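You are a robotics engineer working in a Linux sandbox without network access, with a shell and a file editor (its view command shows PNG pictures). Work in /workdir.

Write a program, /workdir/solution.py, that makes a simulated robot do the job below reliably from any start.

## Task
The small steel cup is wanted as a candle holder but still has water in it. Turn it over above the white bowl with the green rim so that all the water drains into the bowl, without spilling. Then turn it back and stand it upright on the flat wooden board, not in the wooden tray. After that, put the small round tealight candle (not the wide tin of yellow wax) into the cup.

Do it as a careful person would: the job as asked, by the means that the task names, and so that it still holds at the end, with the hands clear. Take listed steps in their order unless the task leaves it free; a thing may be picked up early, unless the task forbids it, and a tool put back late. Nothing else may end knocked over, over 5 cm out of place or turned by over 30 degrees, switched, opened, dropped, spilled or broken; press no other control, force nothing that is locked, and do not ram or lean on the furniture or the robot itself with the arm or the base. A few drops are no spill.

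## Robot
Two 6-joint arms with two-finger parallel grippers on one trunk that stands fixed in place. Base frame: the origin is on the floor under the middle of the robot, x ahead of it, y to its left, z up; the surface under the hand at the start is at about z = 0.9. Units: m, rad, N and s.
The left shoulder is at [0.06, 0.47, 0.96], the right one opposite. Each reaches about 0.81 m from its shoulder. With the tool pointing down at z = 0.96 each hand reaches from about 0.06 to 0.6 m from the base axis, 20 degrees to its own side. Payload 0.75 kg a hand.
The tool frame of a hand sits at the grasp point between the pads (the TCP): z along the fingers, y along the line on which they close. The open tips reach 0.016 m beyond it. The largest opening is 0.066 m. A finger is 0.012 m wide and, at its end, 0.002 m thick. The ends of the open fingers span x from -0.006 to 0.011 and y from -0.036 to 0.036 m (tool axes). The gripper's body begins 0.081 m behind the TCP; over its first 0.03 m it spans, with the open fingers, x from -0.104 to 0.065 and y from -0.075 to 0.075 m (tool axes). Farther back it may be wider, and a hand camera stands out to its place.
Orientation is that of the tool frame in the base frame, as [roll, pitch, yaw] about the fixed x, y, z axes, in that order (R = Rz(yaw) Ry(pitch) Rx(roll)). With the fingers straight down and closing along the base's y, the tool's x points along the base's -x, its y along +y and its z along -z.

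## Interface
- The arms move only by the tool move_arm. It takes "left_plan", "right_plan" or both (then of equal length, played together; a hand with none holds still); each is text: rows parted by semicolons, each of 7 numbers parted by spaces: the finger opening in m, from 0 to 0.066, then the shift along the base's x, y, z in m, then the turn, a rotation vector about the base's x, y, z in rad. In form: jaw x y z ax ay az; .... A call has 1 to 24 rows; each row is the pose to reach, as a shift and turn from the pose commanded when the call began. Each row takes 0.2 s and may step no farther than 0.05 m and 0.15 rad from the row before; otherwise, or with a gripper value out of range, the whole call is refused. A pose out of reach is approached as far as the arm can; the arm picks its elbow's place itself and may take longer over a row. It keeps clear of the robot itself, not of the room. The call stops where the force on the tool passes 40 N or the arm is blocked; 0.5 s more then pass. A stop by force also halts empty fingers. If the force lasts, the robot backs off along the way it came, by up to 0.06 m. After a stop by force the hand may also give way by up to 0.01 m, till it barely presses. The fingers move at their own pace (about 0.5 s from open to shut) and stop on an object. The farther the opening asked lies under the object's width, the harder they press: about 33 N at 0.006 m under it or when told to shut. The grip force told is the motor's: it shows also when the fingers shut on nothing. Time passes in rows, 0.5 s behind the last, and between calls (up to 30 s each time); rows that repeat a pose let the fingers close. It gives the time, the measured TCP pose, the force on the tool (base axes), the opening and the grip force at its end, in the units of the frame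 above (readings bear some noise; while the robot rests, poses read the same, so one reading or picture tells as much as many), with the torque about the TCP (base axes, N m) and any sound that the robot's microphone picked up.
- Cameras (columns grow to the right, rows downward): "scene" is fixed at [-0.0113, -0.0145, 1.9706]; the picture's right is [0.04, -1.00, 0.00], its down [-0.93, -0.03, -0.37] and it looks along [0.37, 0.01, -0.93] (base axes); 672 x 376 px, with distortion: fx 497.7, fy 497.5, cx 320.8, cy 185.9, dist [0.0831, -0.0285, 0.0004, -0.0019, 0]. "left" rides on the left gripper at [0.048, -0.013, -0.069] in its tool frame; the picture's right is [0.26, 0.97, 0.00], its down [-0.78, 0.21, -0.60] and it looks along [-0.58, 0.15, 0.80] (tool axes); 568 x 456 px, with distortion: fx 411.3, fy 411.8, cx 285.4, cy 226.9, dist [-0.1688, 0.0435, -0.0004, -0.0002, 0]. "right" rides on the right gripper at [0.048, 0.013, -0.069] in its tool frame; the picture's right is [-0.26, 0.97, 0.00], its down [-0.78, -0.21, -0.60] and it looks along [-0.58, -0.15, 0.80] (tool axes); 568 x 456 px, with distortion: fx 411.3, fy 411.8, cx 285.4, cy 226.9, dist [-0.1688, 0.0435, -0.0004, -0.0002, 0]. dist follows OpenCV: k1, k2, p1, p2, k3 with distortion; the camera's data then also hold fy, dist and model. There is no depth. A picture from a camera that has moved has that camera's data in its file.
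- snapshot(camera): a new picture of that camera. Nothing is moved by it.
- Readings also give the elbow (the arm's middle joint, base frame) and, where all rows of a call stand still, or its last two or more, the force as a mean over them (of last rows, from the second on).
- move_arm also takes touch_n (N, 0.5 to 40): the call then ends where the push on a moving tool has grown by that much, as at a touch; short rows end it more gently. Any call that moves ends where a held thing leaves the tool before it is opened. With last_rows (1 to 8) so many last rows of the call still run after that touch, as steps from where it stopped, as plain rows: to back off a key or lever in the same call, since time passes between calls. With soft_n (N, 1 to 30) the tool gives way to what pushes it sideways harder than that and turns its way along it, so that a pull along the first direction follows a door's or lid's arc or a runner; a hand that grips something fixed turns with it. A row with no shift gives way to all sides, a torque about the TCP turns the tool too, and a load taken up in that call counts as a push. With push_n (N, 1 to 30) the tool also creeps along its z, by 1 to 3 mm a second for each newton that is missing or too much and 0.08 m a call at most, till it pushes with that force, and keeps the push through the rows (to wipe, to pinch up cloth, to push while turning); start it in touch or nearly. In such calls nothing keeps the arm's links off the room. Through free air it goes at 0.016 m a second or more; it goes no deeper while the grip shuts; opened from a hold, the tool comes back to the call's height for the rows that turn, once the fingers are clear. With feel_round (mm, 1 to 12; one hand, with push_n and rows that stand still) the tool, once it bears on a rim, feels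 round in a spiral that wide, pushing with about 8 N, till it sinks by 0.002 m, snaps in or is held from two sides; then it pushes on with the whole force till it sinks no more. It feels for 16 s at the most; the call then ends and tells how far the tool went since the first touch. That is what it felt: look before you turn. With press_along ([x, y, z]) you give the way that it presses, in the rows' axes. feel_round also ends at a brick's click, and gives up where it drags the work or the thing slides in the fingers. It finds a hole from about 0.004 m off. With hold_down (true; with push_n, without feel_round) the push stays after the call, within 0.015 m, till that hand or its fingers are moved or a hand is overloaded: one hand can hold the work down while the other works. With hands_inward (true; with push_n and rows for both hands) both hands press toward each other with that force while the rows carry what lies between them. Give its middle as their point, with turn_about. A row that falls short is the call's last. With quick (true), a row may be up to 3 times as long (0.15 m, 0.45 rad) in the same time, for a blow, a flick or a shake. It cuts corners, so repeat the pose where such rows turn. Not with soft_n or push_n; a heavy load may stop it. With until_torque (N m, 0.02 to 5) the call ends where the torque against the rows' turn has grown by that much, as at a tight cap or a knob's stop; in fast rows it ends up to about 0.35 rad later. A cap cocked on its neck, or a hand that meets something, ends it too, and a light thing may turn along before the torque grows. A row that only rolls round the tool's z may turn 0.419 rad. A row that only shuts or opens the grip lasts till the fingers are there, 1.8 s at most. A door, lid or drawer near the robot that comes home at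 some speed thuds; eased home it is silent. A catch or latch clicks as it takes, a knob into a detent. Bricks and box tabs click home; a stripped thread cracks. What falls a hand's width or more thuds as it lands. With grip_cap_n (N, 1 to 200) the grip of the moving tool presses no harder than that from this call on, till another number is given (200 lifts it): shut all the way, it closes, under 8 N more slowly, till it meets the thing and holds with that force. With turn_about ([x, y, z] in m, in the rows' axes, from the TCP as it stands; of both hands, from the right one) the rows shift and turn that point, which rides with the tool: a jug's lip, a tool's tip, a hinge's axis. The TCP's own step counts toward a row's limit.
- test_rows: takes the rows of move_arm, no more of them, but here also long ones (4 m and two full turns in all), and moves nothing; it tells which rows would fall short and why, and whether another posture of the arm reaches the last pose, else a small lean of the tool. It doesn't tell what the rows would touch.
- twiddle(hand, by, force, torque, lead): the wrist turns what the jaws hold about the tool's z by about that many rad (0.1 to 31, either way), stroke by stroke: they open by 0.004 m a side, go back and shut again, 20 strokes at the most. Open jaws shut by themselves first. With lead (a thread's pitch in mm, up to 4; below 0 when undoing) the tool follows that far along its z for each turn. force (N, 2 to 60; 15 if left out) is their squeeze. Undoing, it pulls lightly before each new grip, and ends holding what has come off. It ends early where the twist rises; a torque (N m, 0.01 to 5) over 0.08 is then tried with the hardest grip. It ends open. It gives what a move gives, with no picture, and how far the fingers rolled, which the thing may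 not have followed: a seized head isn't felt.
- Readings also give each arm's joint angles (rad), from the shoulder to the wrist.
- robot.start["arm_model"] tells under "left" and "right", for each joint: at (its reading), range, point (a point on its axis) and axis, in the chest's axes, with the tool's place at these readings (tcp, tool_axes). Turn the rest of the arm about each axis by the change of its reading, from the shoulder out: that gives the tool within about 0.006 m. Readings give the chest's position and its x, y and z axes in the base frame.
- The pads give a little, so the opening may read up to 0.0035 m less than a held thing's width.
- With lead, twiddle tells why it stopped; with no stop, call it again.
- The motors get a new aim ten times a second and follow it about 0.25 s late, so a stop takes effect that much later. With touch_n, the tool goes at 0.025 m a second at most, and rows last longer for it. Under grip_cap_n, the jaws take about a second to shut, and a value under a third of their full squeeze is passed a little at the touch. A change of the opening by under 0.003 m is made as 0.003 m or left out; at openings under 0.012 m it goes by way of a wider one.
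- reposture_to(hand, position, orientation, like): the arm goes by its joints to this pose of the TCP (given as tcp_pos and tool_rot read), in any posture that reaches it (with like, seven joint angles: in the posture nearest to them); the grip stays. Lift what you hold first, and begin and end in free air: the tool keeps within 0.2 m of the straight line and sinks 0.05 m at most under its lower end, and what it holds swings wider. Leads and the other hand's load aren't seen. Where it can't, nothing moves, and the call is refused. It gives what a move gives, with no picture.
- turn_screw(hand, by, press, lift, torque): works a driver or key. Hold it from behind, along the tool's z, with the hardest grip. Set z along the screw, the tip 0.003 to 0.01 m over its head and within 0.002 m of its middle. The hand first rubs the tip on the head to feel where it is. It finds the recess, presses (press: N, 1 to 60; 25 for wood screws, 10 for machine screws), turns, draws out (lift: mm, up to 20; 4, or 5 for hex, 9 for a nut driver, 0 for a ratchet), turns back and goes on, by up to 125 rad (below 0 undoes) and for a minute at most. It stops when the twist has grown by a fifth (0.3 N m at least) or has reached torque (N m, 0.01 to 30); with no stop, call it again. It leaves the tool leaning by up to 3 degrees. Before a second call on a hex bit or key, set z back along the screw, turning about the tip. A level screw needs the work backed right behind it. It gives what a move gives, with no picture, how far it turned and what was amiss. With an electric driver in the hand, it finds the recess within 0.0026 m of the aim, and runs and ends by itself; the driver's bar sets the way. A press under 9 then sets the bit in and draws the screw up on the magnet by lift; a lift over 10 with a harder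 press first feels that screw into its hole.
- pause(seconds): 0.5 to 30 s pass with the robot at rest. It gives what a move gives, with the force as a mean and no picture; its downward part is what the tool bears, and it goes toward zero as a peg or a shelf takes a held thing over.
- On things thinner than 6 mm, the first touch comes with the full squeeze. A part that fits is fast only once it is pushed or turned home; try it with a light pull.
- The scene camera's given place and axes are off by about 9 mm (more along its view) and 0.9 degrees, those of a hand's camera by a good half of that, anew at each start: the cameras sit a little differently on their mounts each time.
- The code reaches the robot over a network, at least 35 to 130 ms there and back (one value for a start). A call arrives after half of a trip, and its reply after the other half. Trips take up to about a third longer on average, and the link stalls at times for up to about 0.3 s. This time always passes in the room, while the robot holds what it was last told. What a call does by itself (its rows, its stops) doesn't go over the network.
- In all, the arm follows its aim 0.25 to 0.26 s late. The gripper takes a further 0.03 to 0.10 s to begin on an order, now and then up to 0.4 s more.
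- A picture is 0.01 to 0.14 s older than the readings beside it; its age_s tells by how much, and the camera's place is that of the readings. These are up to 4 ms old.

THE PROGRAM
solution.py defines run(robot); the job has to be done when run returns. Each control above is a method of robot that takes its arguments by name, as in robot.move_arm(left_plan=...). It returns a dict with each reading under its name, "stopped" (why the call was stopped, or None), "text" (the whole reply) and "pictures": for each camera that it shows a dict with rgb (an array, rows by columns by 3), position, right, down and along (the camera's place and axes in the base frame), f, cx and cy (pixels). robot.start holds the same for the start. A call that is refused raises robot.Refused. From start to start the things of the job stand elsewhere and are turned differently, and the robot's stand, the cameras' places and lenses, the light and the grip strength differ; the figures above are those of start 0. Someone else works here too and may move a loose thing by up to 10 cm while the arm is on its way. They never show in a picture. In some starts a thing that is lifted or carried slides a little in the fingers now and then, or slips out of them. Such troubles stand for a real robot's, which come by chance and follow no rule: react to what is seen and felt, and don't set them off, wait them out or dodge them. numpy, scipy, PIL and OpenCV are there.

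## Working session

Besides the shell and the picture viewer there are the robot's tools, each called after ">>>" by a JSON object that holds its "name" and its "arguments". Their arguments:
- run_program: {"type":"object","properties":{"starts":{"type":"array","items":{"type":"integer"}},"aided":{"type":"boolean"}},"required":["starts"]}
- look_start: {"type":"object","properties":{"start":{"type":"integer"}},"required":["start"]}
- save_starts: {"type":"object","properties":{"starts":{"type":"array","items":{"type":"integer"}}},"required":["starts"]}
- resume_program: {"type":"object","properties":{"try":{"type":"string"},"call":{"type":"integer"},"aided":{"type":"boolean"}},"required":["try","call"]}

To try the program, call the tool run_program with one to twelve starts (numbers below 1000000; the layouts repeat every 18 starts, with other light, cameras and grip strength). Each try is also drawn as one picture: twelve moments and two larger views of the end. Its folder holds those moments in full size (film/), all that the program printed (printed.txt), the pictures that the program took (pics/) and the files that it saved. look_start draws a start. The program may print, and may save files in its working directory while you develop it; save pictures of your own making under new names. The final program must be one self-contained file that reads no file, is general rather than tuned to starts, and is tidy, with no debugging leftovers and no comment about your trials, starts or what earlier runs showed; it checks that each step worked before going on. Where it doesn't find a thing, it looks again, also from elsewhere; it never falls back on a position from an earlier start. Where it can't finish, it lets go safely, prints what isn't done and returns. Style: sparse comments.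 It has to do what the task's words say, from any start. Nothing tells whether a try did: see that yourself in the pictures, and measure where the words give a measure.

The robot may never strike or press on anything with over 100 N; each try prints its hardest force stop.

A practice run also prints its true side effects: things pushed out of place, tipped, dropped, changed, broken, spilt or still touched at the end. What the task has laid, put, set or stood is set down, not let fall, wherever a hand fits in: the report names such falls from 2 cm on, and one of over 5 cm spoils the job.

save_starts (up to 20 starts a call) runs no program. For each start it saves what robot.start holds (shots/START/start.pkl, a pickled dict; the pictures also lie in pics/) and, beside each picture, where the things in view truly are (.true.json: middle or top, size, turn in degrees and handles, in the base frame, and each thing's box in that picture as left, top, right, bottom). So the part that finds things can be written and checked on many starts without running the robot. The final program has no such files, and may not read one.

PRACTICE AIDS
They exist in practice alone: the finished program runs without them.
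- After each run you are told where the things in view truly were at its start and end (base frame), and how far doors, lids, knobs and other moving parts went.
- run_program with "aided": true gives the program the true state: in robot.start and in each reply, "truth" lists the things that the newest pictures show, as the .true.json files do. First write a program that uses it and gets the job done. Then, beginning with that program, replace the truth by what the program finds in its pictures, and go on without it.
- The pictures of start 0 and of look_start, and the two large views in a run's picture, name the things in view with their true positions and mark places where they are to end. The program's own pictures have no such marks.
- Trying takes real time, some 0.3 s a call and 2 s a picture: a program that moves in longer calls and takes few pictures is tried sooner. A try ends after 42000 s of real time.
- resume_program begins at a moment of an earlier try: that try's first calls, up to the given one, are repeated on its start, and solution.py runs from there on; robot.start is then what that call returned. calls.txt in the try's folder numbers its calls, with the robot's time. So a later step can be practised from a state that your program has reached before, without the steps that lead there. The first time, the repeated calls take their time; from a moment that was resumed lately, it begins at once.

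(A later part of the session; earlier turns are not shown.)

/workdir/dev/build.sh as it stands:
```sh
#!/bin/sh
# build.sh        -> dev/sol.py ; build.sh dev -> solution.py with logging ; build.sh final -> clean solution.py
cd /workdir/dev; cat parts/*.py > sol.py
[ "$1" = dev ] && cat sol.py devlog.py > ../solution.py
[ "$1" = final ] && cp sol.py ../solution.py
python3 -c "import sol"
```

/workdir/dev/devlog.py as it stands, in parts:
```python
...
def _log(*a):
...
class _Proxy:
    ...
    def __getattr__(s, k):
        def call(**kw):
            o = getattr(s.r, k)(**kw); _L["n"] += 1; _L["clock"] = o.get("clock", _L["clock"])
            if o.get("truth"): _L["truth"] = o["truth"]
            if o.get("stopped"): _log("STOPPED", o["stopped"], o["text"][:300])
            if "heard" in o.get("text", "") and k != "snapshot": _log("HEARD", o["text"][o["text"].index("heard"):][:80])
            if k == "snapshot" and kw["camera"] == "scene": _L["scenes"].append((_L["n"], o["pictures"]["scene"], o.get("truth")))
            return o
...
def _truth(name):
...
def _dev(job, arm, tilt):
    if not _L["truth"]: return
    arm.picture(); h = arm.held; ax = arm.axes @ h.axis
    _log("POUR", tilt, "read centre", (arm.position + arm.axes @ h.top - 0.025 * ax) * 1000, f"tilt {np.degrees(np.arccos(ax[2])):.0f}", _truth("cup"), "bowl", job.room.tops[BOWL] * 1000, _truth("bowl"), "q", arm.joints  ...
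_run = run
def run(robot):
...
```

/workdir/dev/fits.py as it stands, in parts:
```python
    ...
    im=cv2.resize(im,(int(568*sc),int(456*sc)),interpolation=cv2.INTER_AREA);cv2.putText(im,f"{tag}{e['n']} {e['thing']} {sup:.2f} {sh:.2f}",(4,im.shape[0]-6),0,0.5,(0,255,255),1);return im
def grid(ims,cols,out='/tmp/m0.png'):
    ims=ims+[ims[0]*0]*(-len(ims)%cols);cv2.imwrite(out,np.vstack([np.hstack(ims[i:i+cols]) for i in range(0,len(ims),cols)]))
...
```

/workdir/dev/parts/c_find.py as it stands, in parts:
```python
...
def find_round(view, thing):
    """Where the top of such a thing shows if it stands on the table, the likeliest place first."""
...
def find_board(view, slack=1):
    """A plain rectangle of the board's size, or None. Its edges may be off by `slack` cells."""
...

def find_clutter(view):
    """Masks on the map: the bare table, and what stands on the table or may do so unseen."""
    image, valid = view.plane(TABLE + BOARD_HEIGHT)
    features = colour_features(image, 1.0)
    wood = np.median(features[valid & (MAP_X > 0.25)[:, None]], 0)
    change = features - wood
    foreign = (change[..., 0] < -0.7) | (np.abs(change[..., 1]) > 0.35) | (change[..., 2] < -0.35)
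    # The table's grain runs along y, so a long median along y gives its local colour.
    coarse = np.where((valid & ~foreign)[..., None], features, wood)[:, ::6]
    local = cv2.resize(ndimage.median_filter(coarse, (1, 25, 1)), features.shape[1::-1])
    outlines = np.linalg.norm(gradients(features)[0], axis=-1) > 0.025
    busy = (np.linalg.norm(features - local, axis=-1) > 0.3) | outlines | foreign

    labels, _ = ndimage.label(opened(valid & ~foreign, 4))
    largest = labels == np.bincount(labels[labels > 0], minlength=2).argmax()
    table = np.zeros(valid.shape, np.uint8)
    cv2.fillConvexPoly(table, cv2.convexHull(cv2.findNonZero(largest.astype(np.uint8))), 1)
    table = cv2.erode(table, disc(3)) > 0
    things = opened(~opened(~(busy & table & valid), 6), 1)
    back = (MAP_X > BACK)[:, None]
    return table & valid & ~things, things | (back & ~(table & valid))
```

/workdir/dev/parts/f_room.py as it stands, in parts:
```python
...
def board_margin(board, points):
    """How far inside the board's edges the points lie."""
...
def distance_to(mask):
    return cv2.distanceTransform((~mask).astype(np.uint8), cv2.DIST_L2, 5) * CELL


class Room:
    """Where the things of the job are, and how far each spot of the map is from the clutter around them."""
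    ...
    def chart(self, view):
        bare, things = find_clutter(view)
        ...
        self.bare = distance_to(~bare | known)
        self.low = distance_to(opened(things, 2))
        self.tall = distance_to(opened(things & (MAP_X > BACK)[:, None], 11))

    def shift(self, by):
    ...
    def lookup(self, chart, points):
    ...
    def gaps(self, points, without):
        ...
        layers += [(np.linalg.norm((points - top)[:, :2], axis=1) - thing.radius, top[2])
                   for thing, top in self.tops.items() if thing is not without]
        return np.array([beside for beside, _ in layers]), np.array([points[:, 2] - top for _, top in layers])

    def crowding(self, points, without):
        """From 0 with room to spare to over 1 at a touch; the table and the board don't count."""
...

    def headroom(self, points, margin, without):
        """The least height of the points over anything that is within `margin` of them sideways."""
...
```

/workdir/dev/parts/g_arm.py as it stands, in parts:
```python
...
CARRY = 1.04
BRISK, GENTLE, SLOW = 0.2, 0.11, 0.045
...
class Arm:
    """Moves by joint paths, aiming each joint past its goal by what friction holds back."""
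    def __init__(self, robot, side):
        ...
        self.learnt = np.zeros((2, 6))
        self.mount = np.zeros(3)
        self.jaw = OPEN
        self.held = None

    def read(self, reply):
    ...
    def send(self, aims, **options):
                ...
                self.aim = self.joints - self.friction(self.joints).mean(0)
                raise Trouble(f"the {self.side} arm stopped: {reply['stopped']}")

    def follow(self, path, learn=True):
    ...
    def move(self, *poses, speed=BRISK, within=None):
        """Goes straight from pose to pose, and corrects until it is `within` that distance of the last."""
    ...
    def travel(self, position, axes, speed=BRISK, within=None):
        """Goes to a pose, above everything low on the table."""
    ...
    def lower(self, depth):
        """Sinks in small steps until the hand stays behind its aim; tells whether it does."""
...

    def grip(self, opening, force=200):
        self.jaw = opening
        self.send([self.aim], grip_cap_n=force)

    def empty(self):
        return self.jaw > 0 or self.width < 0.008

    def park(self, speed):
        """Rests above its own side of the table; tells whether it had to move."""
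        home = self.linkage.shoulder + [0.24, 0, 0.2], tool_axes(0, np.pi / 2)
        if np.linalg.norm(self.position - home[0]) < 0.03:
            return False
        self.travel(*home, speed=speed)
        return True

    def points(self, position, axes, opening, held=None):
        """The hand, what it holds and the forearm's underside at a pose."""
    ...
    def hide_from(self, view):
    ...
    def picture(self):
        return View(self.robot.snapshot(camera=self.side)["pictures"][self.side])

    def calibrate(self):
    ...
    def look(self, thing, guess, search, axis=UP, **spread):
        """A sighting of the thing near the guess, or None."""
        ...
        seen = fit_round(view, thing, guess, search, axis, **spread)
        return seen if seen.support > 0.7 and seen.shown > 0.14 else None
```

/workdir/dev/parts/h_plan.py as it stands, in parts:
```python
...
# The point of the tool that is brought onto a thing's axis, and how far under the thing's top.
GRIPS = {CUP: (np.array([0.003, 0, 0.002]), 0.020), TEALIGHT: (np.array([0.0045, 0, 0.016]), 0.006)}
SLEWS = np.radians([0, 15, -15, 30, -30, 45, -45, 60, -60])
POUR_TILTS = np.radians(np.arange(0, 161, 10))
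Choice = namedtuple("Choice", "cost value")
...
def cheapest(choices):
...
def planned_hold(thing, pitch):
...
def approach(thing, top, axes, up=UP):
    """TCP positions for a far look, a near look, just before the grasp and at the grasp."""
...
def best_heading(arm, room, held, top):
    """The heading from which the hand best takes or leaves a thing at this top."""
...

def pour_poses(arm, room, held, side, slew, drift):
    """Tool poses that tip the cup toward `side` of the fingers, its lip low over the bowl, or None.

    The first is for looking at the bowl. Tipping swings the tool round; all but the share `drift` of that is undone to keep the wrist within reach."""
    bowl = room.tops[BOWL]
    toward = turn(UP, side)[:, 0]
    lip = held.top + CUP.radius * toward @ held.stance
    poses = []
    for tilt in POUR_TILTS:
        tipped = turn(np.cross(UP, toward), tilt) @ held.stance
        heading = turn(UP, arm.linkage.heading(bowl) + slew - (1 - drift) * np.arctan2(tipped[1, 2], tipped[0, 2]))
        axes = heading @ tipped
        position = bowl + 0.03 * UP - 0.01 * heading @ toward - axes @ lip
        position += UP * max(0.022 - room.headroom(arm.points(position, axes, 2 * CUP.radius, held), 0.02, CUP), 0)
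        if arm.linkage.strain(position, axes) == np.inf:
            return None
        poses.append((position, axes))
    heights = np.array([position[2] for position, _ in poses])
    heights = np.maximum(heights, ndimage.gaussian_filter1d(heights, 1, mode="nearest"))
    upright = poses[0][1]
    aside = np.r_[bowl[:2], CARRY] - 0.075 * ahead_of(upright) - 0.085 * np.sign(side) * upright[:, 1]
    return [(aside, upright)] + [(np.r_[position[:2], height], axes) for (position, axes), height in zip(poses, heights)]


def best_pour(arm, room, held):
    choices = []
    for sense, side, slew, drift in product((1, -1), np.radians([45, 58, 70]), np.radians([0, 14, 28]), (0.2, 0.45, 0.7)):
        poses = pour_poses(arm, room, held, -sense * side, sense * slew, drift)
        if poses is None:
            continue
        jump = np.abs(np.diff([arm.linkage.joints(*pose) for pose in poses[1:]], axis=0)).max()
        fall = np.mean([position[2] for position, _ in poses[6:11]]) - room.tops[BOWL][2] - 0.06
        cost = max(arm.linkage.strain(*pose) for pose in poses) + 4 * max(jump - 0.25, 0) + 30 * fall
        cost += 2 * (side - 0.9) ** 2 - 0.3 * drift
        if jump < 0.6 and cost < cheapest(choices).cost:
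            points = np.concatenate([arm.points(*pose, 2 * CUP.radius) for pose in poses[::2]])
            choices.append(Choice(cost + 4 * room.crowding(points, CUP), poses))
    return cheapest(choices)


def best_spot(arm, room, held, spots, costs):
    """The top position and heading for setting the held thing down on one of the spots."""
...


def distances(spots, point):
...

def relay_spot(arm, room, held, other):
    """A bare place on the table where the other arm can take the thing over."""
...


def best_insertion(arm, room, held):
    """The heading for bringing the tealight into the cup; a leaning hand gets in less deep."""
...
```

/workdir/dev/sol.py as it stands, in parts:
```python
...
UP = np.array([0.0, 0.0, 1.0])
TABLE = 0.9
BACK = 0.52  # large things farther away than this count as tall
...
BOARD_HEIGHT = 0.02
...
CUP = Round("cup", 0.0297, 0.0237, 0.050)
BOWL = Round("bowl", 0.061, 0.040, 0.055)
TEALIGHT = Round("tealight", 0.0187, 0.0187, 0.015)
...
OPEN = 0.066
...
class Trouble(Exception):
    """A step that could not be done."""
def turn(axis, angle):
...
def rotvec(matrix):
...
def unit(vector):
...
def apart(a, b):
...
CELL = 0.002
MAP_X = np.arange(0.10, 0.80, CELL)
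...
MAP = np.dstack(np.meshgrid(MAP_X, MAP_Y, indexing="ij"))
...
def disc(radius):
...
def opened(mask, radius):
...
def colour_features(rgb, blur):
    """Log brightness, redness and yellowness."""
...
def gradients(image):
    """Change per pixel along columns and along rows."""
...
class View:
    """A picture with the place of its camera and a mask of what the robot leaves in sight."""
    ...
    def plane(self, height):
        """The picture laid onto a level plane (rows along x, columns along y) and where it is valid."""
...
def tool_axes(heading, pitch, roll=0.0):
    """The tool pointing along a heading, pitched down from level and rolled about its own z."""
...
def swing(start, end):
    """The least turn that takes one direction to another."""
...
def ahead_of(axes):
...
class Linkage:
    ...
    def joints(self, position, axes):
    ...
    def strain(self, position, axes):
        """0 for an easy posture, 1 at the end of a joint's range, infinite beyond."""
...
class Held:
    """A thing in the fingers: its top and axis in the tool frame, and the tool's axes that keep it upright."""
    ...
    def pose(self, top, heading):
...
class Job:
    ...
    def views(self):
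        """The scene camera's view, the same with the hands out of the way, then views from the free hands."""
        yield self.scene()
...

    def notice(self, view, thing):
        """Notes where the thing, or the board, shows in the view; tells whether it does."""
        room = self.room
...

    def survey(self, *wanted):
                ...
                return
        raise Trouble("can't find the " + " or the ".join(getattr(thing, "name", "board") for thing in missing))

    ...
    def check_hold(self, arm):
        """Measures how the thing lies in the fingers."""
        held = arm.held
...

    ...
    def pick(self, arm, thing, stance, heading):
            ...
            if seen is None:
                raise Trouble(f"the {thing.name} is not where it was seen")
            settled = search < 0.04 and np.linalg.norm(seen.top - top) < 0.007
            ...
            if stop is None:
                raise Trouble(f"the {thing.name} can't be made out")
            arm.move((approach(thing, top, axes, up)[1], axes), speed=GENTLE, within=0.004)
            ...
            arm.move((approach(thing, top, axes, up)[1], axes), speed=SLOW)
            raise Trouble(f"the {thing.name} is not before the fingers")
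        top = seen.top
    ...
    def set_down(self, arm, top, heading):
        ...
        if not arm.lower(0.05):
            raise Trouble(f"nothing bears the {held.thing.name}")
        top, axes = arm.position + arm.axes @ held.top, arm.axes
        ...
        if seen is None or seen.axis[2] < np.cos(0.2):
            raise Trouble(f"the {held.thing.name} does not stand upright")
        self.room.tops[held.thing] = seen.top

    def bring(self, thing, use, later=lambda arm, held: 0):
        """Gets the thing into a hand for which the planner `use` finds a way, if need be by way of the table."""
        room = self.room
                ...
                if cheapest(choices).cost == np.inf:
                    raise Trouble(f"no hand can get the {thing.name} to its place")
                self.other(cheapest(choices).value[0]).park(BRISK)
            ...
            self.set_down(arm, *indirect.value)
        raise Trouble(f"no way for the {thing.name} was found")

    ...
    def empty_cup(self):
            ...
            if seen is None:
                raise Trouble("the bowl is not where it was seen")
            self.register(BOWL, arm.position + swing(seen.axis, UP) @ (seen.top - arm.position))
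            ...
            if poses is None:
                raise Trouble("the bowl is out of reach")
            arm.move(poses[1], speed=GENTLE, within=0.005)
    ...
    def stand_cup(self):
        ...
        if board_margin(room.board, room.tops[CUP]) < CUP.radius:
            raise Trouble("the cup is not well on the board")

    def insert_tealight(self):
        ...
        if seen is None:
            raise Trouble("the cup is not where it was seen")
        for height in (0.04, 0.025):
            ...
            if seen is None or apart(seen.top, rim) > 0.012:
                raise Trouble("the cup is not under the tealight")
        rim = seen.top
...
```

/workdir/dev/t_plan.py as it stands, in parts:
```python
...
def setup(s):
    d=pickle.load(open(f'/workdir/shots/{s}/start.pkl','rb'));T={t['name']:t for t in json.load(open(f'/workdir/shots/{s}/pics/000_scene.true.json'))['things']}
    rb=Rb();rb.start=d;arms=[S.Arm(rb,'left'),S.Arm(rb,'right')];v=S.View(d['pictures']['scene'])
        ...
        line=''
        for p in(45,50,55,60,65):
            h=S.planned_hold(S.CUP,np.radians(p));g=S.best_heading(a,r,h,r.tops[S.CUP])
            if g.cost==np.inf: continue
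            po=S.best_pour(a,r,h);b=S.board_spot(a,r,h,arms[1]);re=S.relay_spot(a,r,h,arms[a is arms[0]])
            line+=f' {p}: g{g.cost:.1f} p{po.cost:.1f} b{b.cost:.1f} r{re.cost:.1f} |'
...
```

```bash
cd /workdir/dev; python3 - <<'E'
import re
s=open('parts/g_arm.py').read()
s=s.replace('''        self.mount = np.zeros(3)
''','''        self.mount = np.zeros(3)
        self.window = 1 if side == "left" else -1  # the side of the tool's y on which the camera sees past a load
''')
s=s.replace('''                raise Trouble(f"the {self.side} arm stopped: {reply['stopped']}")
''','''                raise Trouble(f"the {self.side} arm {reply['stopped']}")
            if self.held and self.empty():
                raise Trouble(f"the {self.held.thing.name} is not in the fingers")
''')
s=s.replace('''    def grip(self, opening, force=200):
        self.jaw = opening
        self.send([self.aim], grip_cap_n=force)

    def empty(self):
        return self.jaw > 0 or self.width < 0.008

    def park(self, speed):
        """Rests above its own side of the table; tells whether it had to move."""
        home = self.linkage.shoulder + [0.24, 0, 0.2], tool_axes(0, np.pi / 2)
        if np.linalg.norm(self.position - home[0]) < 0.03:
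''','''    def grip(self, opening, force=200):
        self.held = None
        if opening != self.jaw or abs(opening - self.width) > 0.003:
            self.jaw = opening
            self.send([self.aim], grip_cap_n=force)

    def empty(self):
        return self.width < 0.008

    def park(self, speed):
        """Rests above its own side of the table, keeping a load upright; tells whether it had to move."""
        home = self.linkage.shoulder + [0.24, 0, 0.2], tool_axes(0, np.pi / 2)
        if self.held:
            home = np.r_[self.linkage.shoulder[:2] * [1, 0.8] + [0.26, 0], CARRY], self.held.stance
        if np.linalg.norm(self.position - home[0]) < 0.03:
''')
s=s.replace('''        return seen if seen.support > 0.7 and seen.shown > 0.14 else None
''','''        expected = np.linalg.norm(seen.top - guess) < 0.006
        return seen if seen.support > (0.56 if expected else 0.69) and seen.shown > 0.14 else None

    def levelled(self, seen):
        """Where a standing thing is, allowing for the lean that the hand's readings leave out."""
        return self.position + swing(seen.axis, UP) @ (seen.top - self.position)
''')
open('parts/g_arm.py','w').write(s)

s=open('parts/h_plan.py').read()
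s=s.replace("TEALIGHT: (np.array([0.0045, 0, 0.016]), 0.006)","TEALIGHT: (np.array([0.0045, 0, 0.016]), 0.008)")
i=s.index('def pour_poses');j=s.index('def best_spot')
s=s[:i]+'''def pour_poses(arm, room, held, side, slew, drift):
    """Tool poses that tip the cup toward `side` of the fingers, low over the bowl, or None if out of reach.

    Tipping swings the tool round; all but the share `drift` of that is undone, to spare the wrist."""
    bowl = room.tops[BOWL]
    toward = turn(UP, side)[:, 0]
    lip = held.top + CUP.radius * toward @ held.stance
    poses = []
    for tilt in POUR_TILTS:
        tipped = turn(np.cross(UP, toward), tilt) @ held.stance
        heading = turn(UP, arm.linkage.heading(bowl) + slew - (1 - drift) * np.arctan2(tipped[1, 2], tipped[0, 2]))
        axes = heading @ tipped
        # Water may run back along the wall, so the cup's foot has to be over the bowl as well as its lip.
        lead = np.interp(tilt, np.radians([90, 135]), [0.018, -0.012])
        position = bowl + lead * heading @ toward - axes @ lip
        position[2] += bowl[2] + 0.012 - (position + held.points() @ axes.T)[:, 2].min()
        position[2] += max(0.022 - room.headroom(arm.points(position, axes, 2 * CUP.radius), 0.02, CUP), 0)
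        if arm.linkage.strain(position, axes) == np.inf:
            return None
        poses.append((position, axes))
    heights = np.array([position[2] for position, _ in poses])
    heights = np.maximum(heights, ndimage.gaussian_filter1d(heights, 1, mode="nearest"))
    return [(np.r_[position[:2], height], axes) for (position, axes), height in zip(poses, heights)]


def bowl_lookout(arm, room, axes):
    """The pose from which the hand's camera sees the bowl beside the cup."""
    return np.r_[room.tops[BOWL][:2], CARRY] - 0.06 * ahead_of(axes) - 0.075 * arm.window * axes[:, 1], axes


def best_pour(arm, room, held):
    choices = []
    for sense, side, slew, drift in product((1, -1), np.radians([45, 58, 70]), np.radians([0, 14, 28]), (0.2, 0.45, 0.7)):
        way = (-sense * side, sense * slew, drift)
        poses = pour_poses(arm, room, held, *way)
        if poses is None:
            continue
        jump = np.abs(np.diff([arm.linkage.joints(*pose) for pose in poses], axis=0)).max()
        fall = np.mean([position[2] for position, _ in poses[5:10]]) - room.tops[BOWL][2] - 0.05
        poses.append(bowl_lookout(arm, room, poses[0][1]))
        cost = max(arm.linkage.strain(*pose) for pose in poses) + 4 * max(jump - 0.25, 0) + 30 * fall
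        cost += 2 * (side - 0.9) ** 2 - 0.3 * drift
        if jump < 0.6 and cost < cheapest(choices).cost:
            points = np.concatenate([arm.points(*pose, 2 * CUP.radius) for pose in poses[::2] + poses[-1:]])
            choices.append(Choice(cost + 4 * room.crowding(points, CUP, BOWL), way))
    return cheapest(choices)


'''+s[j:]
i=s.index('def relay_spot');j=s.index('def best_insertion')
s=s[:i]+'''def table_spot(arm, room, held, taker):
    """A bare place on the table from which the arm `taker` can take the thing again."""
    spots = np.array([[x, y, TABLE] for x in np.arange(0.2, 0.53, 0.015) for y in np.arange(-0.33, 0.34, 0.015)])
    space = room.lookup(room.bare, spots) - held.thing.radius
    for thing, top in room.tops.items():
        if thing is not held.thing:
            space = np.minimum(space, distances(spots, top) - thing.radius - held.thing.radius)
    space = np.minimum(space, -board_margin(room.board, spots) - held.thing.radius)
    easy = 0.58 if held.thing is CUP else 0.51
    beyond = np.maximum(distances(spots, taker.linkage.shoulder) - easy, 0)
    good = (space > 0.012) & (beyond < 0.07) & (distances(spots, arm.linkage.shoulder) < easy + 0.12)
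    costs = 25 * beyond + 3 * np.maximum(1 - space / 0.045, 0) ** 2
    return best_spot(arm, room, held, spots[good], costs[good])


'''+s[j:]
open('parts/h_plan.py','w').write(s)

s=open('parts/f_room.py').read()
s=s.replace("if thing is not without]","if thing not in without]").replace("def crowding(self, points, without):","def crowding(self, points, *without):").replace("def headroom(self, points, margin, without):","def headroom(self, points, margin, *without):")
open('parts/f_room.py','w').write(s)

s=open('parts/c_find.py').read()
s=s.replace('''def find_clutter(view):''','''def likeness(before, after, region):
    """From 0 to 1: how alike the fine detail of a region of the map is in two views from one place."""
    layers = []
    for view in (before, after):
        image, valid = view.plane(TABLE + BOARD_HEIGHT)
        region = region & (cv2.erode(valid.astype(np.uint8), disc(4)) > 0)
        layers.append(np.clip(colour_features(image, 0.8) - colour_features(image, 2.5), -0.04, 0.04))
    a, b = layers[0][region], layers[1][region]
    return np.sum(a * b) / np.sqrt(np.sum(a * a) * np.sum(b * b)) if region.sum() > 300 else 1.0


def find_clutter(view):''')
open('parts/c_find.py','w').write(s)
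E
cat > parts/i_job.py <<'E'

# ---------------------------------------------------------------- the job

PITCHES = {CUP: np.radians([45, 50, 55, 60, 68]), TEALIGHT: np.radians([90, 80, 72])}
GRIP_FORCE = {CUP: 200, TEALIGHT: 12}
RELAY_COST = 2.5
PATIENCE = 8


class Job:
    def __init__(self, robot):
        self.robot = robot
        self.arms = [Arm(robot, "left"), Arm(robot, "right")]
        self.room = Room()
        self.shift = np.zeros(3)  # from where the scene camera shows things to where the hands find them
        self.board_view = None
        self.todo = [self.prepare, self.empty_cup, self.stand_cup, self.insert_tealight, self.confirm]

    def other(self, arm):
        return self.arms[arm is self.arms[0]]

    def holder(self, thing):
        return next((arm for arm in self.arms if arm.held and arm.held.thing is thing), None)

    def pace(self, arm):
        return GENTLE if arm.held and self.empty_cup in self.todo else BRISK

    # Looking

    def scene(self):
        view = View(self.robot.snapshot(camera="scene")["pictures"]["scene"])
        view.position = view.position + self.shift
        for arm in self.arms:
            arm.hide_from(view)
        return view

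    def views(self):
        """The scene camera's view, the same with the hands out of the way, then views from the free hands."""
        yield self.scene()
        if any([arm.park(self.pace(arm)) for arm in self.arms]):
            yield self.scene()
        for arm in self.arms:
            for heading in () if arm.held else (0.9, 0.45, 1.3, 0.0):
                axes = tool_axes(-arm.window * heading, np.pi / 2)
                arm.move((arm.linkage.shoulder + 0.3 * ahead_of(axes) + 0.2 * UP, axes))
                yield arm.view()
            arm.park(self.pace(arm))

    def notice(self, view, thing):
        """Notes where the thing, or the board, shows in the view; tells whether it does."""
        room = self.room
        if thing is Board:
            board = find_board(view) or find_board(view, slack=3)
            if board:
                room.board, self.board_view = board, view
            return board is not None
        for top in find_round(view, thing):
            if any(apart(top, at) < other.radius for other, at in room.tops.items() if other.radius > thing.radius):
                continue
            sight = (view.position - top) / (view.position[2] - top[2])
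            raised = top + BOARD_HEIGHT * sight
            room.tops[thing] = raised if room.board and board_margin(room.board, raised) > 0 else top
            return True
        return False

    def survey(self, *wanted):
        missing = [thing for thing in wanted if not self.holder(thing)]
        for view in self.views():
            missing = [thing for thing in missing if not self.notice(view, thing)]
            if not missing:
                return
        raise Trouble("can't find the " + " or the ".join(getattr(thing, "name", "board") for thing in missing))

    def register(self, thing, top):
        """Notes where a hand has seen the thing. Unless it has been moved, all the rest is shifted along."""
        by = np.r_[(top - self.room.tops[thing])[:2], 0]
        if np.linalg.norm(by) < 0.03:
            self.shift = self.shift + by
            self.room.shift(by)
        self.room.tops[thing][:2] = top[:2]

    def check_board(self):
        """Makes sure that the board lies as it did."""
        view = self.scene()
        if np.linalg.norm(view.position - self.board_view.position) < 0.1:
            self.board_view.position = view.position
            if likeness(self.board_view, view, board_margin(self.room.board, MAP) > -0.01) < 0.4:
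                raise Trouble("the board has been moved")

    def check_hold(self, arm):
        """Measures how the thing lies in the fingers."""
        held = arm.held
        seen = arm.look(held.thing, arm.position + arm.axes @ held.top, 0.014, arm.axes @ held.axis, lean=0.15)
        if seen and abs((seen.top - arm.position) @ arm.axes[:, 1]) < 0.006:
            axis = seen.axis @ arm.axes
            turned = axis @ held.axis < np.cos(0.09)
            arm.held = Held(held.thing, (seen.top - arm.position) @ arm.axes, axis if turned else held.axis)

    # Taking and leaving

    def pick(self, arm, thing, stance, heading):
        top, up = self.room.tops[thing], UP
        level = axes = turn(UP, heading) @ stance
        arm.grip(OPEN)
        arm.travel(approach(thing, top, axes)[0], axes)
        search = 0.04
        for last in (False, False, False, False, True):
            seen = arm.look(thing, top, search, up)
            if seen is None:
                raise Trouble(f"the {thing.name} is not where it was seen")
            settled = search < 0.04 and np.linalg.norm(seen.top - top) < 0.007
            top, up, search = seen.top, unit(up + seen.axis), 0.02
            axes = swing(UP, up) @ level
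            if settled:
                break
            if last:
                raise Trouble(f"the {thing.name} can't be made out")
            arm.move((approach(thing, top, axes, up)[1], axes), speed=GENTLE, within=0.004)
        arm.move((approach(thing, top, axes, up)[2], axes), speed=SLOW, within=0.003)
        seen = arm.look(thing, top, 0.012, up)
        if seen is None or np.linalg.norm(seen.top - top) > 0.012:
            arm.move((approach(thing, top, axes, up)[1], axes), speed=SLOW)
            raise Trouble(f"the {thing.name} is not before the fingers")
        top = seen.top
        self.register(thing, top)
        before, grasp = approach(thing, top, axes, up)[2:]
        if abs((before - arm.position) @ axes[:, 1]) > (0.0015 if thing is CUP else 0.003):
            arm.move((before, axes), speed=SLOW, within=0.002)
        arm.move((grasp, axes), speed=SLOW, within=0.002)
        arm.grip(0, GRIP_FORCE[thing])
        if not 1.5 * thing.radius < arm.width < 2.2 * thing.radius:
            arm.grip(OPEN)
            raise Trouble(f"the fingers did not close on the {thing.name}")
        arm.held = Held(thing, (top - arm.position) @ arm.axes, up @ arm.axes)
        del self.room.tops[thing]
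        arm.move((arm.position + 0.025 * UP, axes), speed=SLOW)
        self.check_hold(arm)

    def set_down(self, arm, top, heading):
        arm.travel(*arm.held.pose(np.r_[top[:2], CARRY + 0.015], heading), speed=self.pace(arm))
        self.check_hold(arm)
        held = arm.held
        arm.move(held.pose(top + 0.014 * UP, heading), speed=GENTLE * 0.7, within=0.004)
        if board_margin(self.room.board, top) > 0:
            self.check_board()
        if not arm.lower(0.05):
            raise Trouble(f"nothing bears the {held.thing.name}")
        top, axes = arm.position + arm.axes @ held.top, arm.axes
        arm.grip(OPEN)
        _, near, before, _ = approach(held.thing, top, axes)
        arm.move((before + 0.004 * UP, axes), (near + 0.01 * UP, axes), speed=GENTLE * 0.7)
        seen = arm.look(held.thing, top, 0.02)
        if seen is None or seen.axis[2] < np.cos(0.2):
            raise Trouble(f"the {held.thing.name} does not stand upright")
        self.room.tops[held.thing] = seen.top

    def put_aside(self, arm):
        spot = table_spot(arm, self.room, arm.held, arm).value
        if spot is None:
            raise Trouble(f"there is no room for the {arm.held.thing.name}")
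        self.set_down(arm, *spot)

    def bring(self, thing, use, later=lambda arm, held: 0):
        """Gets the thing into a hand for which the planner `use` finds a way, if need be by way of the table."""
        room = self.room
        for arm in self.arms:
            if arm.held and arm.held.thing is not thing:
                self.put_aside(arm)
        holds = [planned_hold(thing, pitch) for pitch in PITCHES[thing]]
        costs = {arm: [use(arm, room, held).cost for held in holds] for arm in self.arms}

        def relay(arm, held):
            spot = table_spot(arm, room, held, self.other(arm))
            return Choice(RELAY_COST + spot.cost + min(costs[self.other(arm)]), spot.value)

        for _ in range(3):
            if self.holder(thing) is None:
                choices = []
                for arm in self.arms:
                    for held, cost in zip(holds, costs[arm]):
                        way = best_heading(arm, room, held, room.tops[thing])
                        if way.cost < cheapest(choices).cost:
                            cost = min(cost + later(arm, held), relay(arm, held).cost)
                            choices.append(Choice(way.cost + cost, (arm, thing, held.stance, way.value)))
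                if cheapest(choices).cost == np.inf:
                    raise Trouble(f"no hand can get the {thing.name} to its place")
                self.other(cheapest(choices).value[0]).park(BRISK)
                self.pick(*cheapest(choices).value)
            arm = self.holder(thing)
            direct, indirect = use(arm, room, arm.held), relay(arm, arm.held)
            if direct.cost < indirect.cost + 1:
                return arm, direct.value
            if indirect.cost == np.inf:
                break
            self.set_down(arm, *indirect.value)
        raise Trouble(f"no way for the {thing.name} was found")

    def board_spot(self, arm, room, held):
        filler = min(self.arms, key=lambda arm: apart(arm.linkage.shoulder, room.board.top))
        return board_spot(arm, room, held, filler)

    def pour(self, arm, poses):
        """Turns the cup over through the poses, lets it drain and turns it back."""
        arc = np.cumsum([0] + [np.linalg.norm(rotvec(b[1] @ a[1].T)) for a, b in zip(poses, poses[1:])])
        path = CubicSpline(arc, [arm.linkage.joints(*pose) for pose in poses])

        def sweep(end):
            steps = np.linspace(0, arc[-1], 100)
            start = steps[np.linalg.norm(path(steps) - arm.joints, axis=1).argmin()]
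            arm.follow(path(np.linspace(start, end, int(abs(end - start) / 0.125) + 2)[1:]))

        try:
            sweep(arc[np.searchsorted(POUR_TILTS, 2.05)])
            sweep(arc[-1])
            arm.read(self.robot.pause(seconds=2))
            _dev(self, arm, 160) #DEV
            if arm.empty() or (arm.axes @ arm.held.axis)[2] > np.cos(2.5):
                raise Trouble("the cup did not turn over")
        finally:
            sweep(0)
        self.robot.pause(seconds=1)

    # The steps

    def prepare(self):
        """find the things"""
        for arm in self.arms:
            arm.park(BRISK)
            arm.calibrate()
        self.survey(Board, BOWL, CUP, TEALIGHT)
        self.room.chart(self.scene())

    def empty_cup(self):
        """empty the cup into the bowl"""
        room = self.room
        self.survey(BOWL, CUP)
        arm, way = self.bring(CUP, best_pour, lambda arm, held: min(self.board_spot(arm, room, held).cost, RELAY_COST))
        poses = pour_poses(arm, room, arm.held, *way)
        arm.travel(*bowl_lookout(arm, room, poses[0][1]), speed=GENTLE)
        self.check_hold(arm)
        for search in (0.04, 0.02, 0.02, 0.02):
            seen = arm.look(BOWL, room.tops[BOWL], search)
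            if seen is None:
                raise Trouble("the bowl is not where it was seen")
            settled = search < 0.04 and apart(arm.levelled(seen), room.tops[BOWL]) < 0.012
            self.register(BOWL, arm.levelled(seen))
            poses = pour_poses(arm, room, arm.held, *way)
            if poses is None:
                way = best_pour(arm, room, arm.held).value
                if way is None:
                    raise Trouble("the bowl is out of reach")
                poses, settled = pour_poses(arm, room, arm.held, *way), False
            if settled:
                return self.pour(arm, poses)
            arm.move((poses[0][0] + 0.012 * UP, poses[0][1]), speed=GENTLE, within=0.006)
        raise Trouble("the bowl can't be made out")

    def stand_cup(self):
        """stand the cup on the board"""
        if self.holder(CUP):
            self.check_hold(self.holder(CUP))
        self.survey(Board, CUP)
        arm, spot = self.bring(CUP, self.board_spot)
        self.set_down(arm, *spot)
        arm.park(BRISK)
        if not self.cup_stands():
            raise Trouble("the cup is not well on the board")

    def cup_stands(self):
        self.survey(Board, CUP)
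        return board_margin(self.room.board, self.room.tops[CUP]) > CUP.radius

    def insert_tealight(self):
        """put the tealight into the cup"""
        if not self.cup_stands():
            self.todo.insert(0, self.stand_cup)
            raise Trouble("the cup has left its place on the board")
        self.survey(TEALIGHT)
        arm, heading = self.bring(TEALIGHT, best_insertion)
        rim, axes = self.room.tops[CUP], turn(UP, heading) @ arm.held.stance
        arm.travel(rim - axes @ [0.02, 0.065 * arm.window, 0.085], axes)
        self.check_hold(arm)
        seen = arm.look(CUP, rim, 0.04)
        if seen is None:
            raise Trouble("the cup is not where it was seen")
        rim = arm.levelled(seen)
        self.register(CUP, rim)
        for height in (0.038, 0.026, 0.026, 0.026):
            arm.move(arm.held.pose(rim + height * UP, heading), speed=GENTLE, within=0.002)
            self.check_hold(arm)
            seen = arm.look(CUP, rim, 0.014, height=0.01)
            if seen is None:
                raise Trouble("the cup is not under the tealight")
            rim = seen.top
            if height < 0.03 and apart(rim, arm.position + arm.axes @ arm.held.top) < 0.004:
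                return self.let_in(arm, rim, heading)
        raise Trouble("the tealight does not come over the cup")

    def let_in(self, arm, rim, heading):
        """Lowers the tealight as far as the fingers fit into the cup, and lets it go there."""
        above, axes = arm.held.pose(rim + 0.02 * UP, heading)
        tips = above + axes @ GRIPS[TEALIGHT][0]
        inside = above - (tips[2] - rim[2] + 0.011) * UP
        arm.move((above, axes), speed=SLOW, within=0.0015)
        arm.move((inside, axes), speed=SLOW)
        _dev(self, arm, 0) #DEV
        if arm.position[2] > inside[2] + 0.009:
            raise Trouble("the tealight does not go in")
        arm.grip(arm.width + 0.005, GRIP_FORCE[TEALIGHT])
        arm.grip(TEALIGHT.radius, GRIP_FORCE[TEALIGHT])
        if arm.width > 1.6 * TEALIGHT.radius:
            arm.grip(2 * TEALIGHT.radius + 0.008)
        arm.move((above + 0.025 * UP, axes), speed=SLOW)
        arm.grip(OPEN)
        arm.move((rim - axes @ [0, 0, 0.06], axes), speed=GENTLE)
        arm.look(CUP, rim, 0.02)
        arm.look(TEALIGHT, rim - 0.032 * UP, 0.015)

    def confirm(self):
        """check the result"""
        for arm in self.arms:
            arm.park(BRISK)
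        view = self.scene()
        for thing in (Board, CUP, TEALIGHT):
            self.notice(view, thing)

    # When something goes wrong

    def recover(self):
        """Takes stock of the hands and withdraws those that hold nothing."""
        reply = self.robot.pause(seconds=0.8)
        for arm in self.arms:
            arm.read(reply)
            if arm.held is None or arm.empty():
                arm.held = None
                arm.park(BRISK)
                arm.grip(OPEN)

    def give_up(self):
        for arm in self.arms:
            if arm.held:
                attempt(self.robot, lambda: self.put_aside(arm))
        attempt(self.robot, self.recover)
        print("Not done:", "; ".join(step.__doc__ for step in self.todo))


def attempt(robot, action):
    """Tells whether the action went through."""
    try:
        action()
        return True
    except (Trouble, robot.Refused) as trouble:
        print(trouble)
        return False


def run(robot):
    job = Job(robot)
    setbacks = 0
    while job.todo:
        step = job.todo[0]
        if attempt(robot, step):
            job.todo.remove(step)
            continue
        setbacks += 1
        if setbacks > PATIENCE:
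            return job.give_up()
        attempt(robot, job.recover)
    print("The job is done.")
E
python3 - <<'E'
s=open('devlog.py').read()
s=s.replace('''    _log("POUR", tilt, "read centre", (arm.position + arm.axes @ h.top - 0.025 * ax) * 1000, f"tilt {np.degrees(np.arccos(ax[2])):.0f}", _truth("cup"), "bowl", job.room.tops[BOWL] * 1000, _truth("bowl"), "q", arm.joints * 57.3)''',
'''    _log("DEV", tilt, "read centre", (arm.position + arm.axes @ h.top - h.thing.height / 2 * ax) * 1000, f"tilt {np.degrees(np.arccos(ax[2])):.0f}", "cup", _truth("cup"), "bowl", _truth("bowl"), "tea", _truth("tealight"))''')
s=s.replace("_run = run","""_like = likeness
def likeness(*a):
    r = _like(*a); _log("likeness", round(float(r), 2)); return r
_att = attempt
def attempt(robot, action):
    _log("STEP", getattr(action, "__name__", "")); r = _att(robot, action)
    if not r: _log("FAILED")
    return r
_run = run""")
s=s.replace('''if o.get("stopped"): _log("STOPPED", o["stopped"], o["text"][:300])''','''if o.get("stopped"): _log("STOPPED", o["stopped"])''')
s=s.replace('''_log("HEARD", o["text"][o["text"].index("heard"):][:80])''','''_log("HEARD", o["text"][o["text"].index("heard"):].split("\\n")[0][:60])''')
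open('devlog.py','w').write(s)
E
sed -i 's/S.relay_spot/S.table_spot/' t_plan.py; ./build.sh dev; sed -i 's/for p in(45,50,55,60,65)/for p in(45,50,60)/' t_plan.py; timeout 550 python3 t_plan.py
```

```text
0 l  45: g0.1 p0.0 binf r0.9 | 50: g0.1 p0.0 binf r0.9 | 60: g0.0 p0.3 binf r0.8 | 2
0 r  45: g0.8 p0.2 b0.3 r1.3 | 50: g1.2 p0.4 b0.2 r1.1 | 2
1 l  45: g4.1 p0.4 b1.1 r1.2 | 50: g4.1 p0.6 b1.8 r1.0 | 60: g2.3 p0.8 binf r0.7 | 2
2 l  45: g1.3 pinf binf r0.1 | 50: g1.0 pinf binf r0.0 | 60: g1.0 pinf binf r0.0 | 1
2 r  45: g1.0 p0.0 b0.1 r0.1 | 2
3 l  45: g1.7 p0.1 b0.5 r1.2 | 50: g1.7 p0.0 b0.9 r1.3 | 60: g0.7 p0.0 b2.1 r2.9 | 2
4 l  45: g4.1 p0.0 binf r0.1 | 50: g4.1 p0.1 binf r0.0 | 60: g3.2 p0.6 binf r0.0 | 2
4 r  45: g1.8 pinf b0.5 r0.1 | 50: g2.8 pinf b0.2 r0.0 | 60: g4.1 pinf b0.0 r0.0 | 3
5 l  45: g4.1 p0.0 b0.0 r1.0 | 50: g4.1 p0.0 b0.0 r0.9 | 60: g3.6 p0.2 b0.2 r0.6 | 1
6 l  45: g4.1 p1.4 binf r1.4 | 50: g4.1 pinf binf r1.4 | 60: g2.3 pinf binf r1.3 | 1
7 l  45: g4.1 p0.0 b0.7 r1.2 | 50: g4.0 p-0.1 b0.9 r1.1 | 60: g3.1 p0.0 b2.7 r0.8 | 2
7 r  45: g4.6 p0.2 b0.3 r0.8 | 2
8 l  45: g0.3 p0.2 binf r0.1 | 50: g0.3 p0.4 binf r0.1 | 60: g0.3 pinf binf r0.0 | 1
8 r  45: g0.1 pinf b0.4 r0.4 | 50: g0.0 pinf b0.2 r0.3 | 60: g0.0 pinf b0.0 r1.2 | 1
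9 l  45: g3.0 p0.1 b1.5 r4.1 | 50: g2.2 p0.0 b1.2 r3.4 | 60: g0.6 p0.0 b1.7 r2.7 | 2
9 r  45: g3.6 pinf b1.3 r2.1 | 50: g3.1 pinf b1.0 r2.0 | 3
10 l  45: g4.1 p0.0 b0.5 r1.3 | 50: g4.1 p0.0 b1.0 r1.3 | 60: g4.0 p0.2 b4.5 r1.1 | 2
10 r  45: g4.4 pinf b0.3 r1.0 | 2
11 l  45: g2.2 p0.0 b0.0 r0.9 | 50: g1.6 p0.0 b0.0 r1.5 | 60: g1.0 p0.0 b0.1 r2.4 | 1
11 r  45: g2.0 pinf b0.2 r1.3 | 50: g1.4 pinf b0.2 r1.3 | 1
12 l  45: g4.3 p-0.0 b0.8 r0.2 | 50: g4.2 p-0.0 b1.2 r0.1 | 60: g4.0 p0.0 b2.6 r0.0 | 2
13 l  45: g4.1 p0.0 b1.9 r0.1 | 50: g4.1 p0.0 b2.7 r0.0 | 60: g4.0 p0.1 binf r0.0 | 1
14 l  45: g1.0 p0.1 b0.1 r1.0 | 50: g2.1 p0.1 b0.2 r1.0 | 60: g3.2 p0.3 b0.8 r0.7 | 1
15 l  45: g4.1 p0.4 b0.9 r0.2 | 50: g4.1 p0.9 b1.4 r0.2 | 60: g3.6 pinf binf r0.1 | 1
16 l  45: g0.1 p0.0 b2.6 r0.2 | 50: g0.1 p0.0 binf r0.2 | 60: g0.0 p0.3 binf r0.1 | 1
16 r  45: g0.1 pinf b0.4 r0.0 | 50: g0.0 pinf b0.4 r0.0 | 60: g0.0 pinf b0.3 r0.0 | 2
17 l  45: g3.0 p0.0 binf r0.2 | 50: g2.5 p-0.0 binf r0.2 | 60: g2.6 p0.0 binf r0.1 | 2
```

```bash
cd /workdir/dev; cat > t_choice.py <<'E'
from t_plan import *
class Stop(Exception): pass
def choice(s,thing=S.CUP):
    arms,r=setup(s);j=S.Job.__new__(S.Job);j.arms=arms;j.room=r;j.todo=[]
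    for a in arms:a.park=lambda sp:False
    out=[]
    def pick(*a): out.extend(a);raise Stop
    j.pick=pick
    try:
        if thing is S.CUP: j.bring(S.CUP,S.best_pour,lambda arm,held:min(j.board_spot(arm,r,held).cost,S.RELAY_COST))
        else:
            r.tops[S.CUP]=r.board.top+[0,0,0.05];j.bring(S.TEALIGHT,S.best_insertion)
    except Stop: pass
    return j,out
if __name__=='__main__':
  for s in range(18):
    t0=time.time();j,(arm,th,stance,hd)=choice(s);r=j.room;dt=time.time()-t0
    T={t['name']:t for t in json.load(open(f'/workdir/shots/{s}/pics/000_scene.true.json'))['things']}
    p=np.arcsin(-stance[2,2]);h=S.planned_hold(S.CUP,p);top=np.r_[T['steel cup']['centre'][:2],0.95];pos,ax=h.pose(top,hd)
    P=np.concatenate([arm.points(q,ax,S.OPEN) for q in S.approach(S.CUP,top,ax)[1:]])
    cl={}
    for n,t in T.items():
        if n=='steel cup' or 'size' not in t or 'centre' not in t: continue
        L=np.abs((P-t['centre'])@S.turn(S.UP,np.radians(t['yaw'])));hs=np.array(t['size'])/2
        if 'pad' in n or 'bowl' in n: d=np.maximum(np.hypot(L[:,0],L[:,1])-hs[1],L[:,2]-hs[2])
        else: d=(L-hs).max(1)
        cl[n]=d.min()
    print(s,arm.side[0],f'pitch {np.degrees(p):.0f} slew {np.degrees(hd-arm.linkage.heading(top)):.0f} g {S.best_heading(arm,r,h,r.tops[S.CUP]).cost:.1f} pour {S.best_pour(arm,r,h).cost:.1f} b {j.board_spot(arm,r,h).cost:.1f} t {dt:.0f}',[(n[:9],round(d*1000)) for n,d in cl.items() if d<0.03], T.get('felt waxing pad',{}).get('size') if s==0 else '')
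E
python3 t_choice.py
```

```text
0 r pitch 45 slew -15 g 0.8 pour 0.2 b 0.3 t 7 [('soup bowl', 21)] [0.06, 0.06, 0.05]
1 l pitch 68 slew -60 g 1.9 pour 1.1 b inf t 6 [('soup bowl', 24)] 
2 r pitch 45 slew -15 g 1.0 pour 0.0 b 0.1 t 6 [] 
3 l pitch 45 slew -60 g 1.7 pour 0.1 b 0.5 t 7 [('felt waxi', 24)] 
4 r pitch 45 slew 44 g 1.8 pour inf b 0.5 t 8 [] 
5 l pitch 55 slew -60 g 3.6 pour 0.0 b 0.0 t 5 [('felt waxi', 10)] 
6 l pitch 68 slew 0 g 1.4 pour inf b inf t 6 [('felt waxi', 24)] 
7 l pitch 50 slew -17 g 4.0 pour -0.1 b 0.9 t 7 [('felt waxi', 20)] 
8 l pitch 45 slew 46 g 0.3 pour 0.2 b inf t 5 [] 
9 l pitch 68 slew 15 g 0.6 pour 0.4 b 1.3 t 8 [('tealight', 25)] 
10 l pitch 45 slew 30 g 4.1 pour 0.0 b 0.5 t 6 [] 
11 l pitch 60 slew 61 g 1.0 pour 0.0 b 0.1 t 5 [('tealight', 26)] 
12 l pitch 45 slew 30 g 4.3 pour -0.0 b 0.8 t 6 [] 
13 l pitch 45 slew 31 g 4.1 pour 0.0 b 1.9 t 5 [] 
14 l pitch 45 slew 45 g 1.0 pour 0.1 b 0.1 t 5 [] 
15 l pitch 45 slew 30 g 4.1 pour 0.4 b 0.9 t 4 [] 
16 r pitch 55 slew -0 g 0.0 pour inf b 0.4 t 5 [('dry chees', 23)] 
17 l pitch 68 slew 60 g 1.9 pour 0.3 b inf t 7 [('soup bowl', 24), ('felt waxi', 24)] 
```

```bash
cd /workdir/dev; cat > t_chart.py <<'E'
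from t_choice import *
import cv2
ims=[]
for s in map(int,sys.argv[1:]):
    j,(arm,th,stance,hd)=choice(s);r=j.room
    d=pickle.load(open(f'/workdir/shots/{s}/start.pkl','rb'));v=S.View(d['pictures']['scene']);im=v.plane(0.92)[0][:,:,::-1].copy()
    for ch,c in((r.low,(255,0,0)),(r.tall,(0,0,255))):
        cs,_=cv2.findContours((ch==0).astype(np.uint8),cv2.RETR_LIST,cv2.CHAIN_APPROX_SIMPLE);cv2.drawContours(im,cs,-1,c,1)
    p=np.arcsin(-stance[2,2]);h=S.planned_hold(S.CUP,p);top=r.tops[S.CUP];pos,ax=h.pose(top,hd)
    P=np.concatenate([arm.points(q,ax,S.OPEN) for q in S.approach(S.CUP,top,ax)[2:]])
    for q in P:
        c=((q[:2]-r.origin)/S.CELL).astype(int);cv2.circle(im,(int(c[1]),int(c[0])),1,(0,255,0) if q[2]<0.975 else (200,200,200),-1)
    im=im[::-1,::-1][:,:420].copy();cv2.putText(im,str(s),(5,15),0,0.5,(0,255,255));ims.append(im)
ims+=[ims[0]*0]*(-len(ims)%4);cv2.imwrite('/tmp/m0.png',np.vstack([np.hstack(ims[i:i+4]) for i in range(0,len(ims),4)]))
E
python3 t_chart.py 5 7 10 12 13 15 1 17
```

```text
(no output)
```

View /tmp/m0.png

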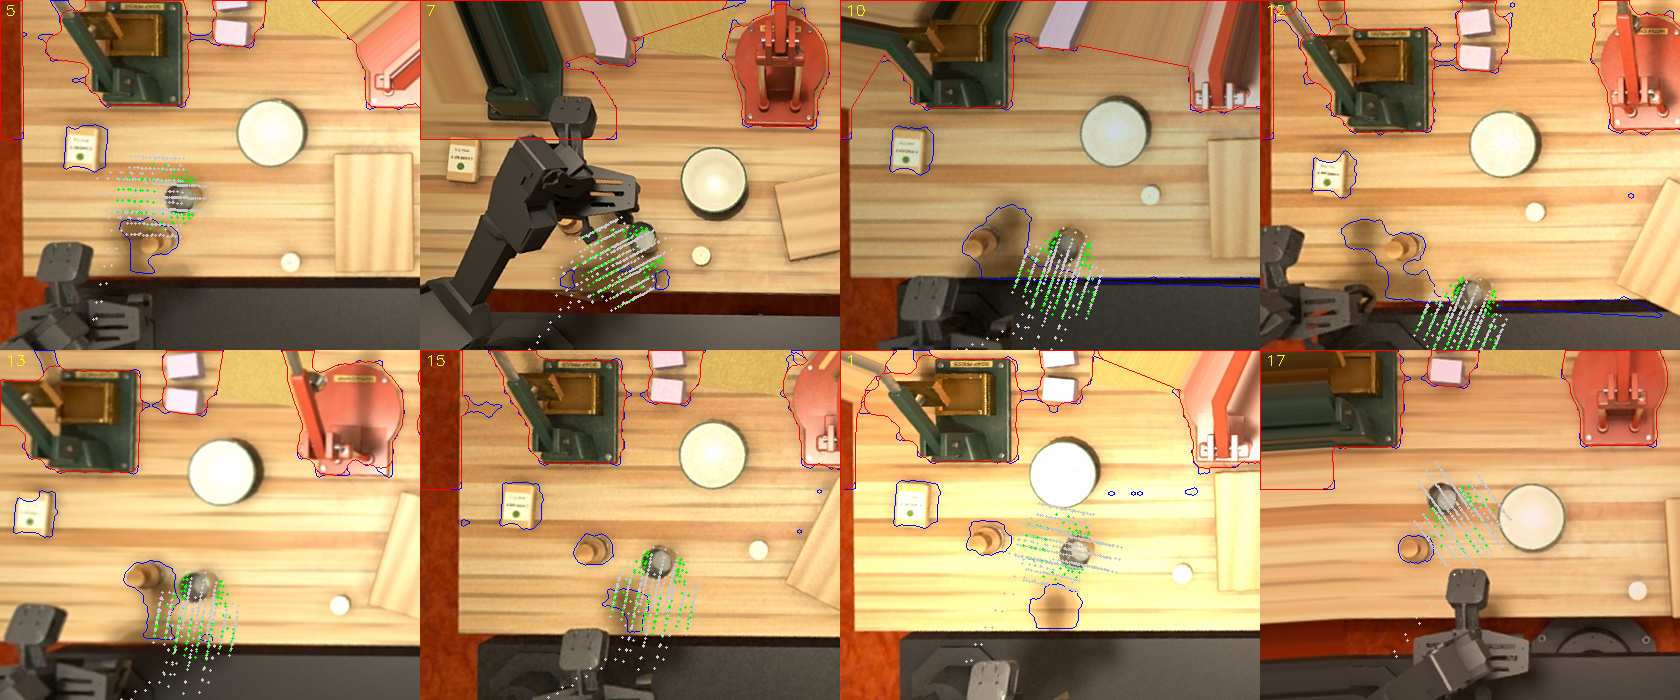

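```bash
cd /workdir/dev; python3 - <<'E'
s=open('parts/c_find.py').read()
i=s.index('def find_clutter')
s=s[:i]+'''def find_clutter(view):
    """Masks on the map: the bare table, and what stands on the table or may do so unseen."""
    image, valid = view.plane(TABLE + BOARD_HEIGHT)
    features = colour_features(image, 1.0)
    change = features - np.median(features[valid & (MAP_X > 0.25)[:, None]], 0)
    foreign = (change[..., 0] < -1.0) | (np.abs(change[..., 1]) > 0.35) | (change[..., 2] < -0.35)
    # The table's grain runs along y and shadows are soft, so sharp changes along y are outlines.
    outlines = np.linalg.norm(gradients(features - colour_features(image, 4.0))[0], axis=-1) > 0.014

    labels, _ = ndimage.label(opened(valid & ~foreign, 4))
    largest = labels == np.bincount(labels[labels > 0], minlength=2).argmax()
    table = np.zeros(valid.shape, np.uint8)
    cv2.fillConvexPoly(table, cv2.convexHull(cv2.findNonZero(largest.astype(np.uint8))), 1)
    table = (cv2.erode(table, disc(4)) > 0) & valid
    things = opened(~opened(~((outlines | foreign) & table), 6), 1)
    return table & ~things, things | ((MAP_X > BACK)[:, None] & ~table)
'''
open('parts/c_find.py','w').write(s)
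s=open('parts/f_room.py').read()
s=s.replace('''    return cv2.distanceTransform((~mask).astype(np.uint8), cv2.DIST_L2, 5) * CELL
''','''    """How far each cell is outside the mask; below zero inside it."""
    outside, inside = (cv2.distanceTransform(part.astype(np.uint8), cv2.DIST_L2, 5) for part in (~mask, mask))
    return (outside - inside) * CELL
''').replace("opened(things, 2)","opened(things, 5)")
open('parts/f_room.py','w').write(s)
E
./build.sh; cat > t_chart2.py <<'E'
from t_plan import *
import cv2
ims=[]
for s in map(int,sys.argv[1:]):
    arms,r=setup(s)
    d=pickle.load(open(f'/workdir/shots/{s}/start.pkl','rb'));v=S.View(d['pictures']['scene']);im=v.plane(0.92)[0][:,:,::-1].copy()
    for ch,c in((r.bare,(0,160,0)),(r.low,(255,0,0)),(r.tall,(0,0,255))):
        cs,_=cv2.findContours((ch<=0).astype(np.uint8),cv2.RETR_LIST,cv2.CHAIN_APPROX_SIMPLE);cv2.drawContours(im,cs,-1,c,1)
    im=im[::-1,::-1][60:,20:480].copy();cv2.putText(im,str(s),(5,15),0,0.5,(0,255,255));ims.append(im)
ims+=[ims[0]*0]*(-len(ims)%4);cv2.imwrite('/tmp/m0.png',np.vstack([np.hstack(ims[i:i+4]) for i in range(0,len(ims),4)]))
E
python3 t_chart2.py 5 7 10 12 13 15 1 17 4 6 22 23 28 30 31 33
```

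```text
(no output)
```

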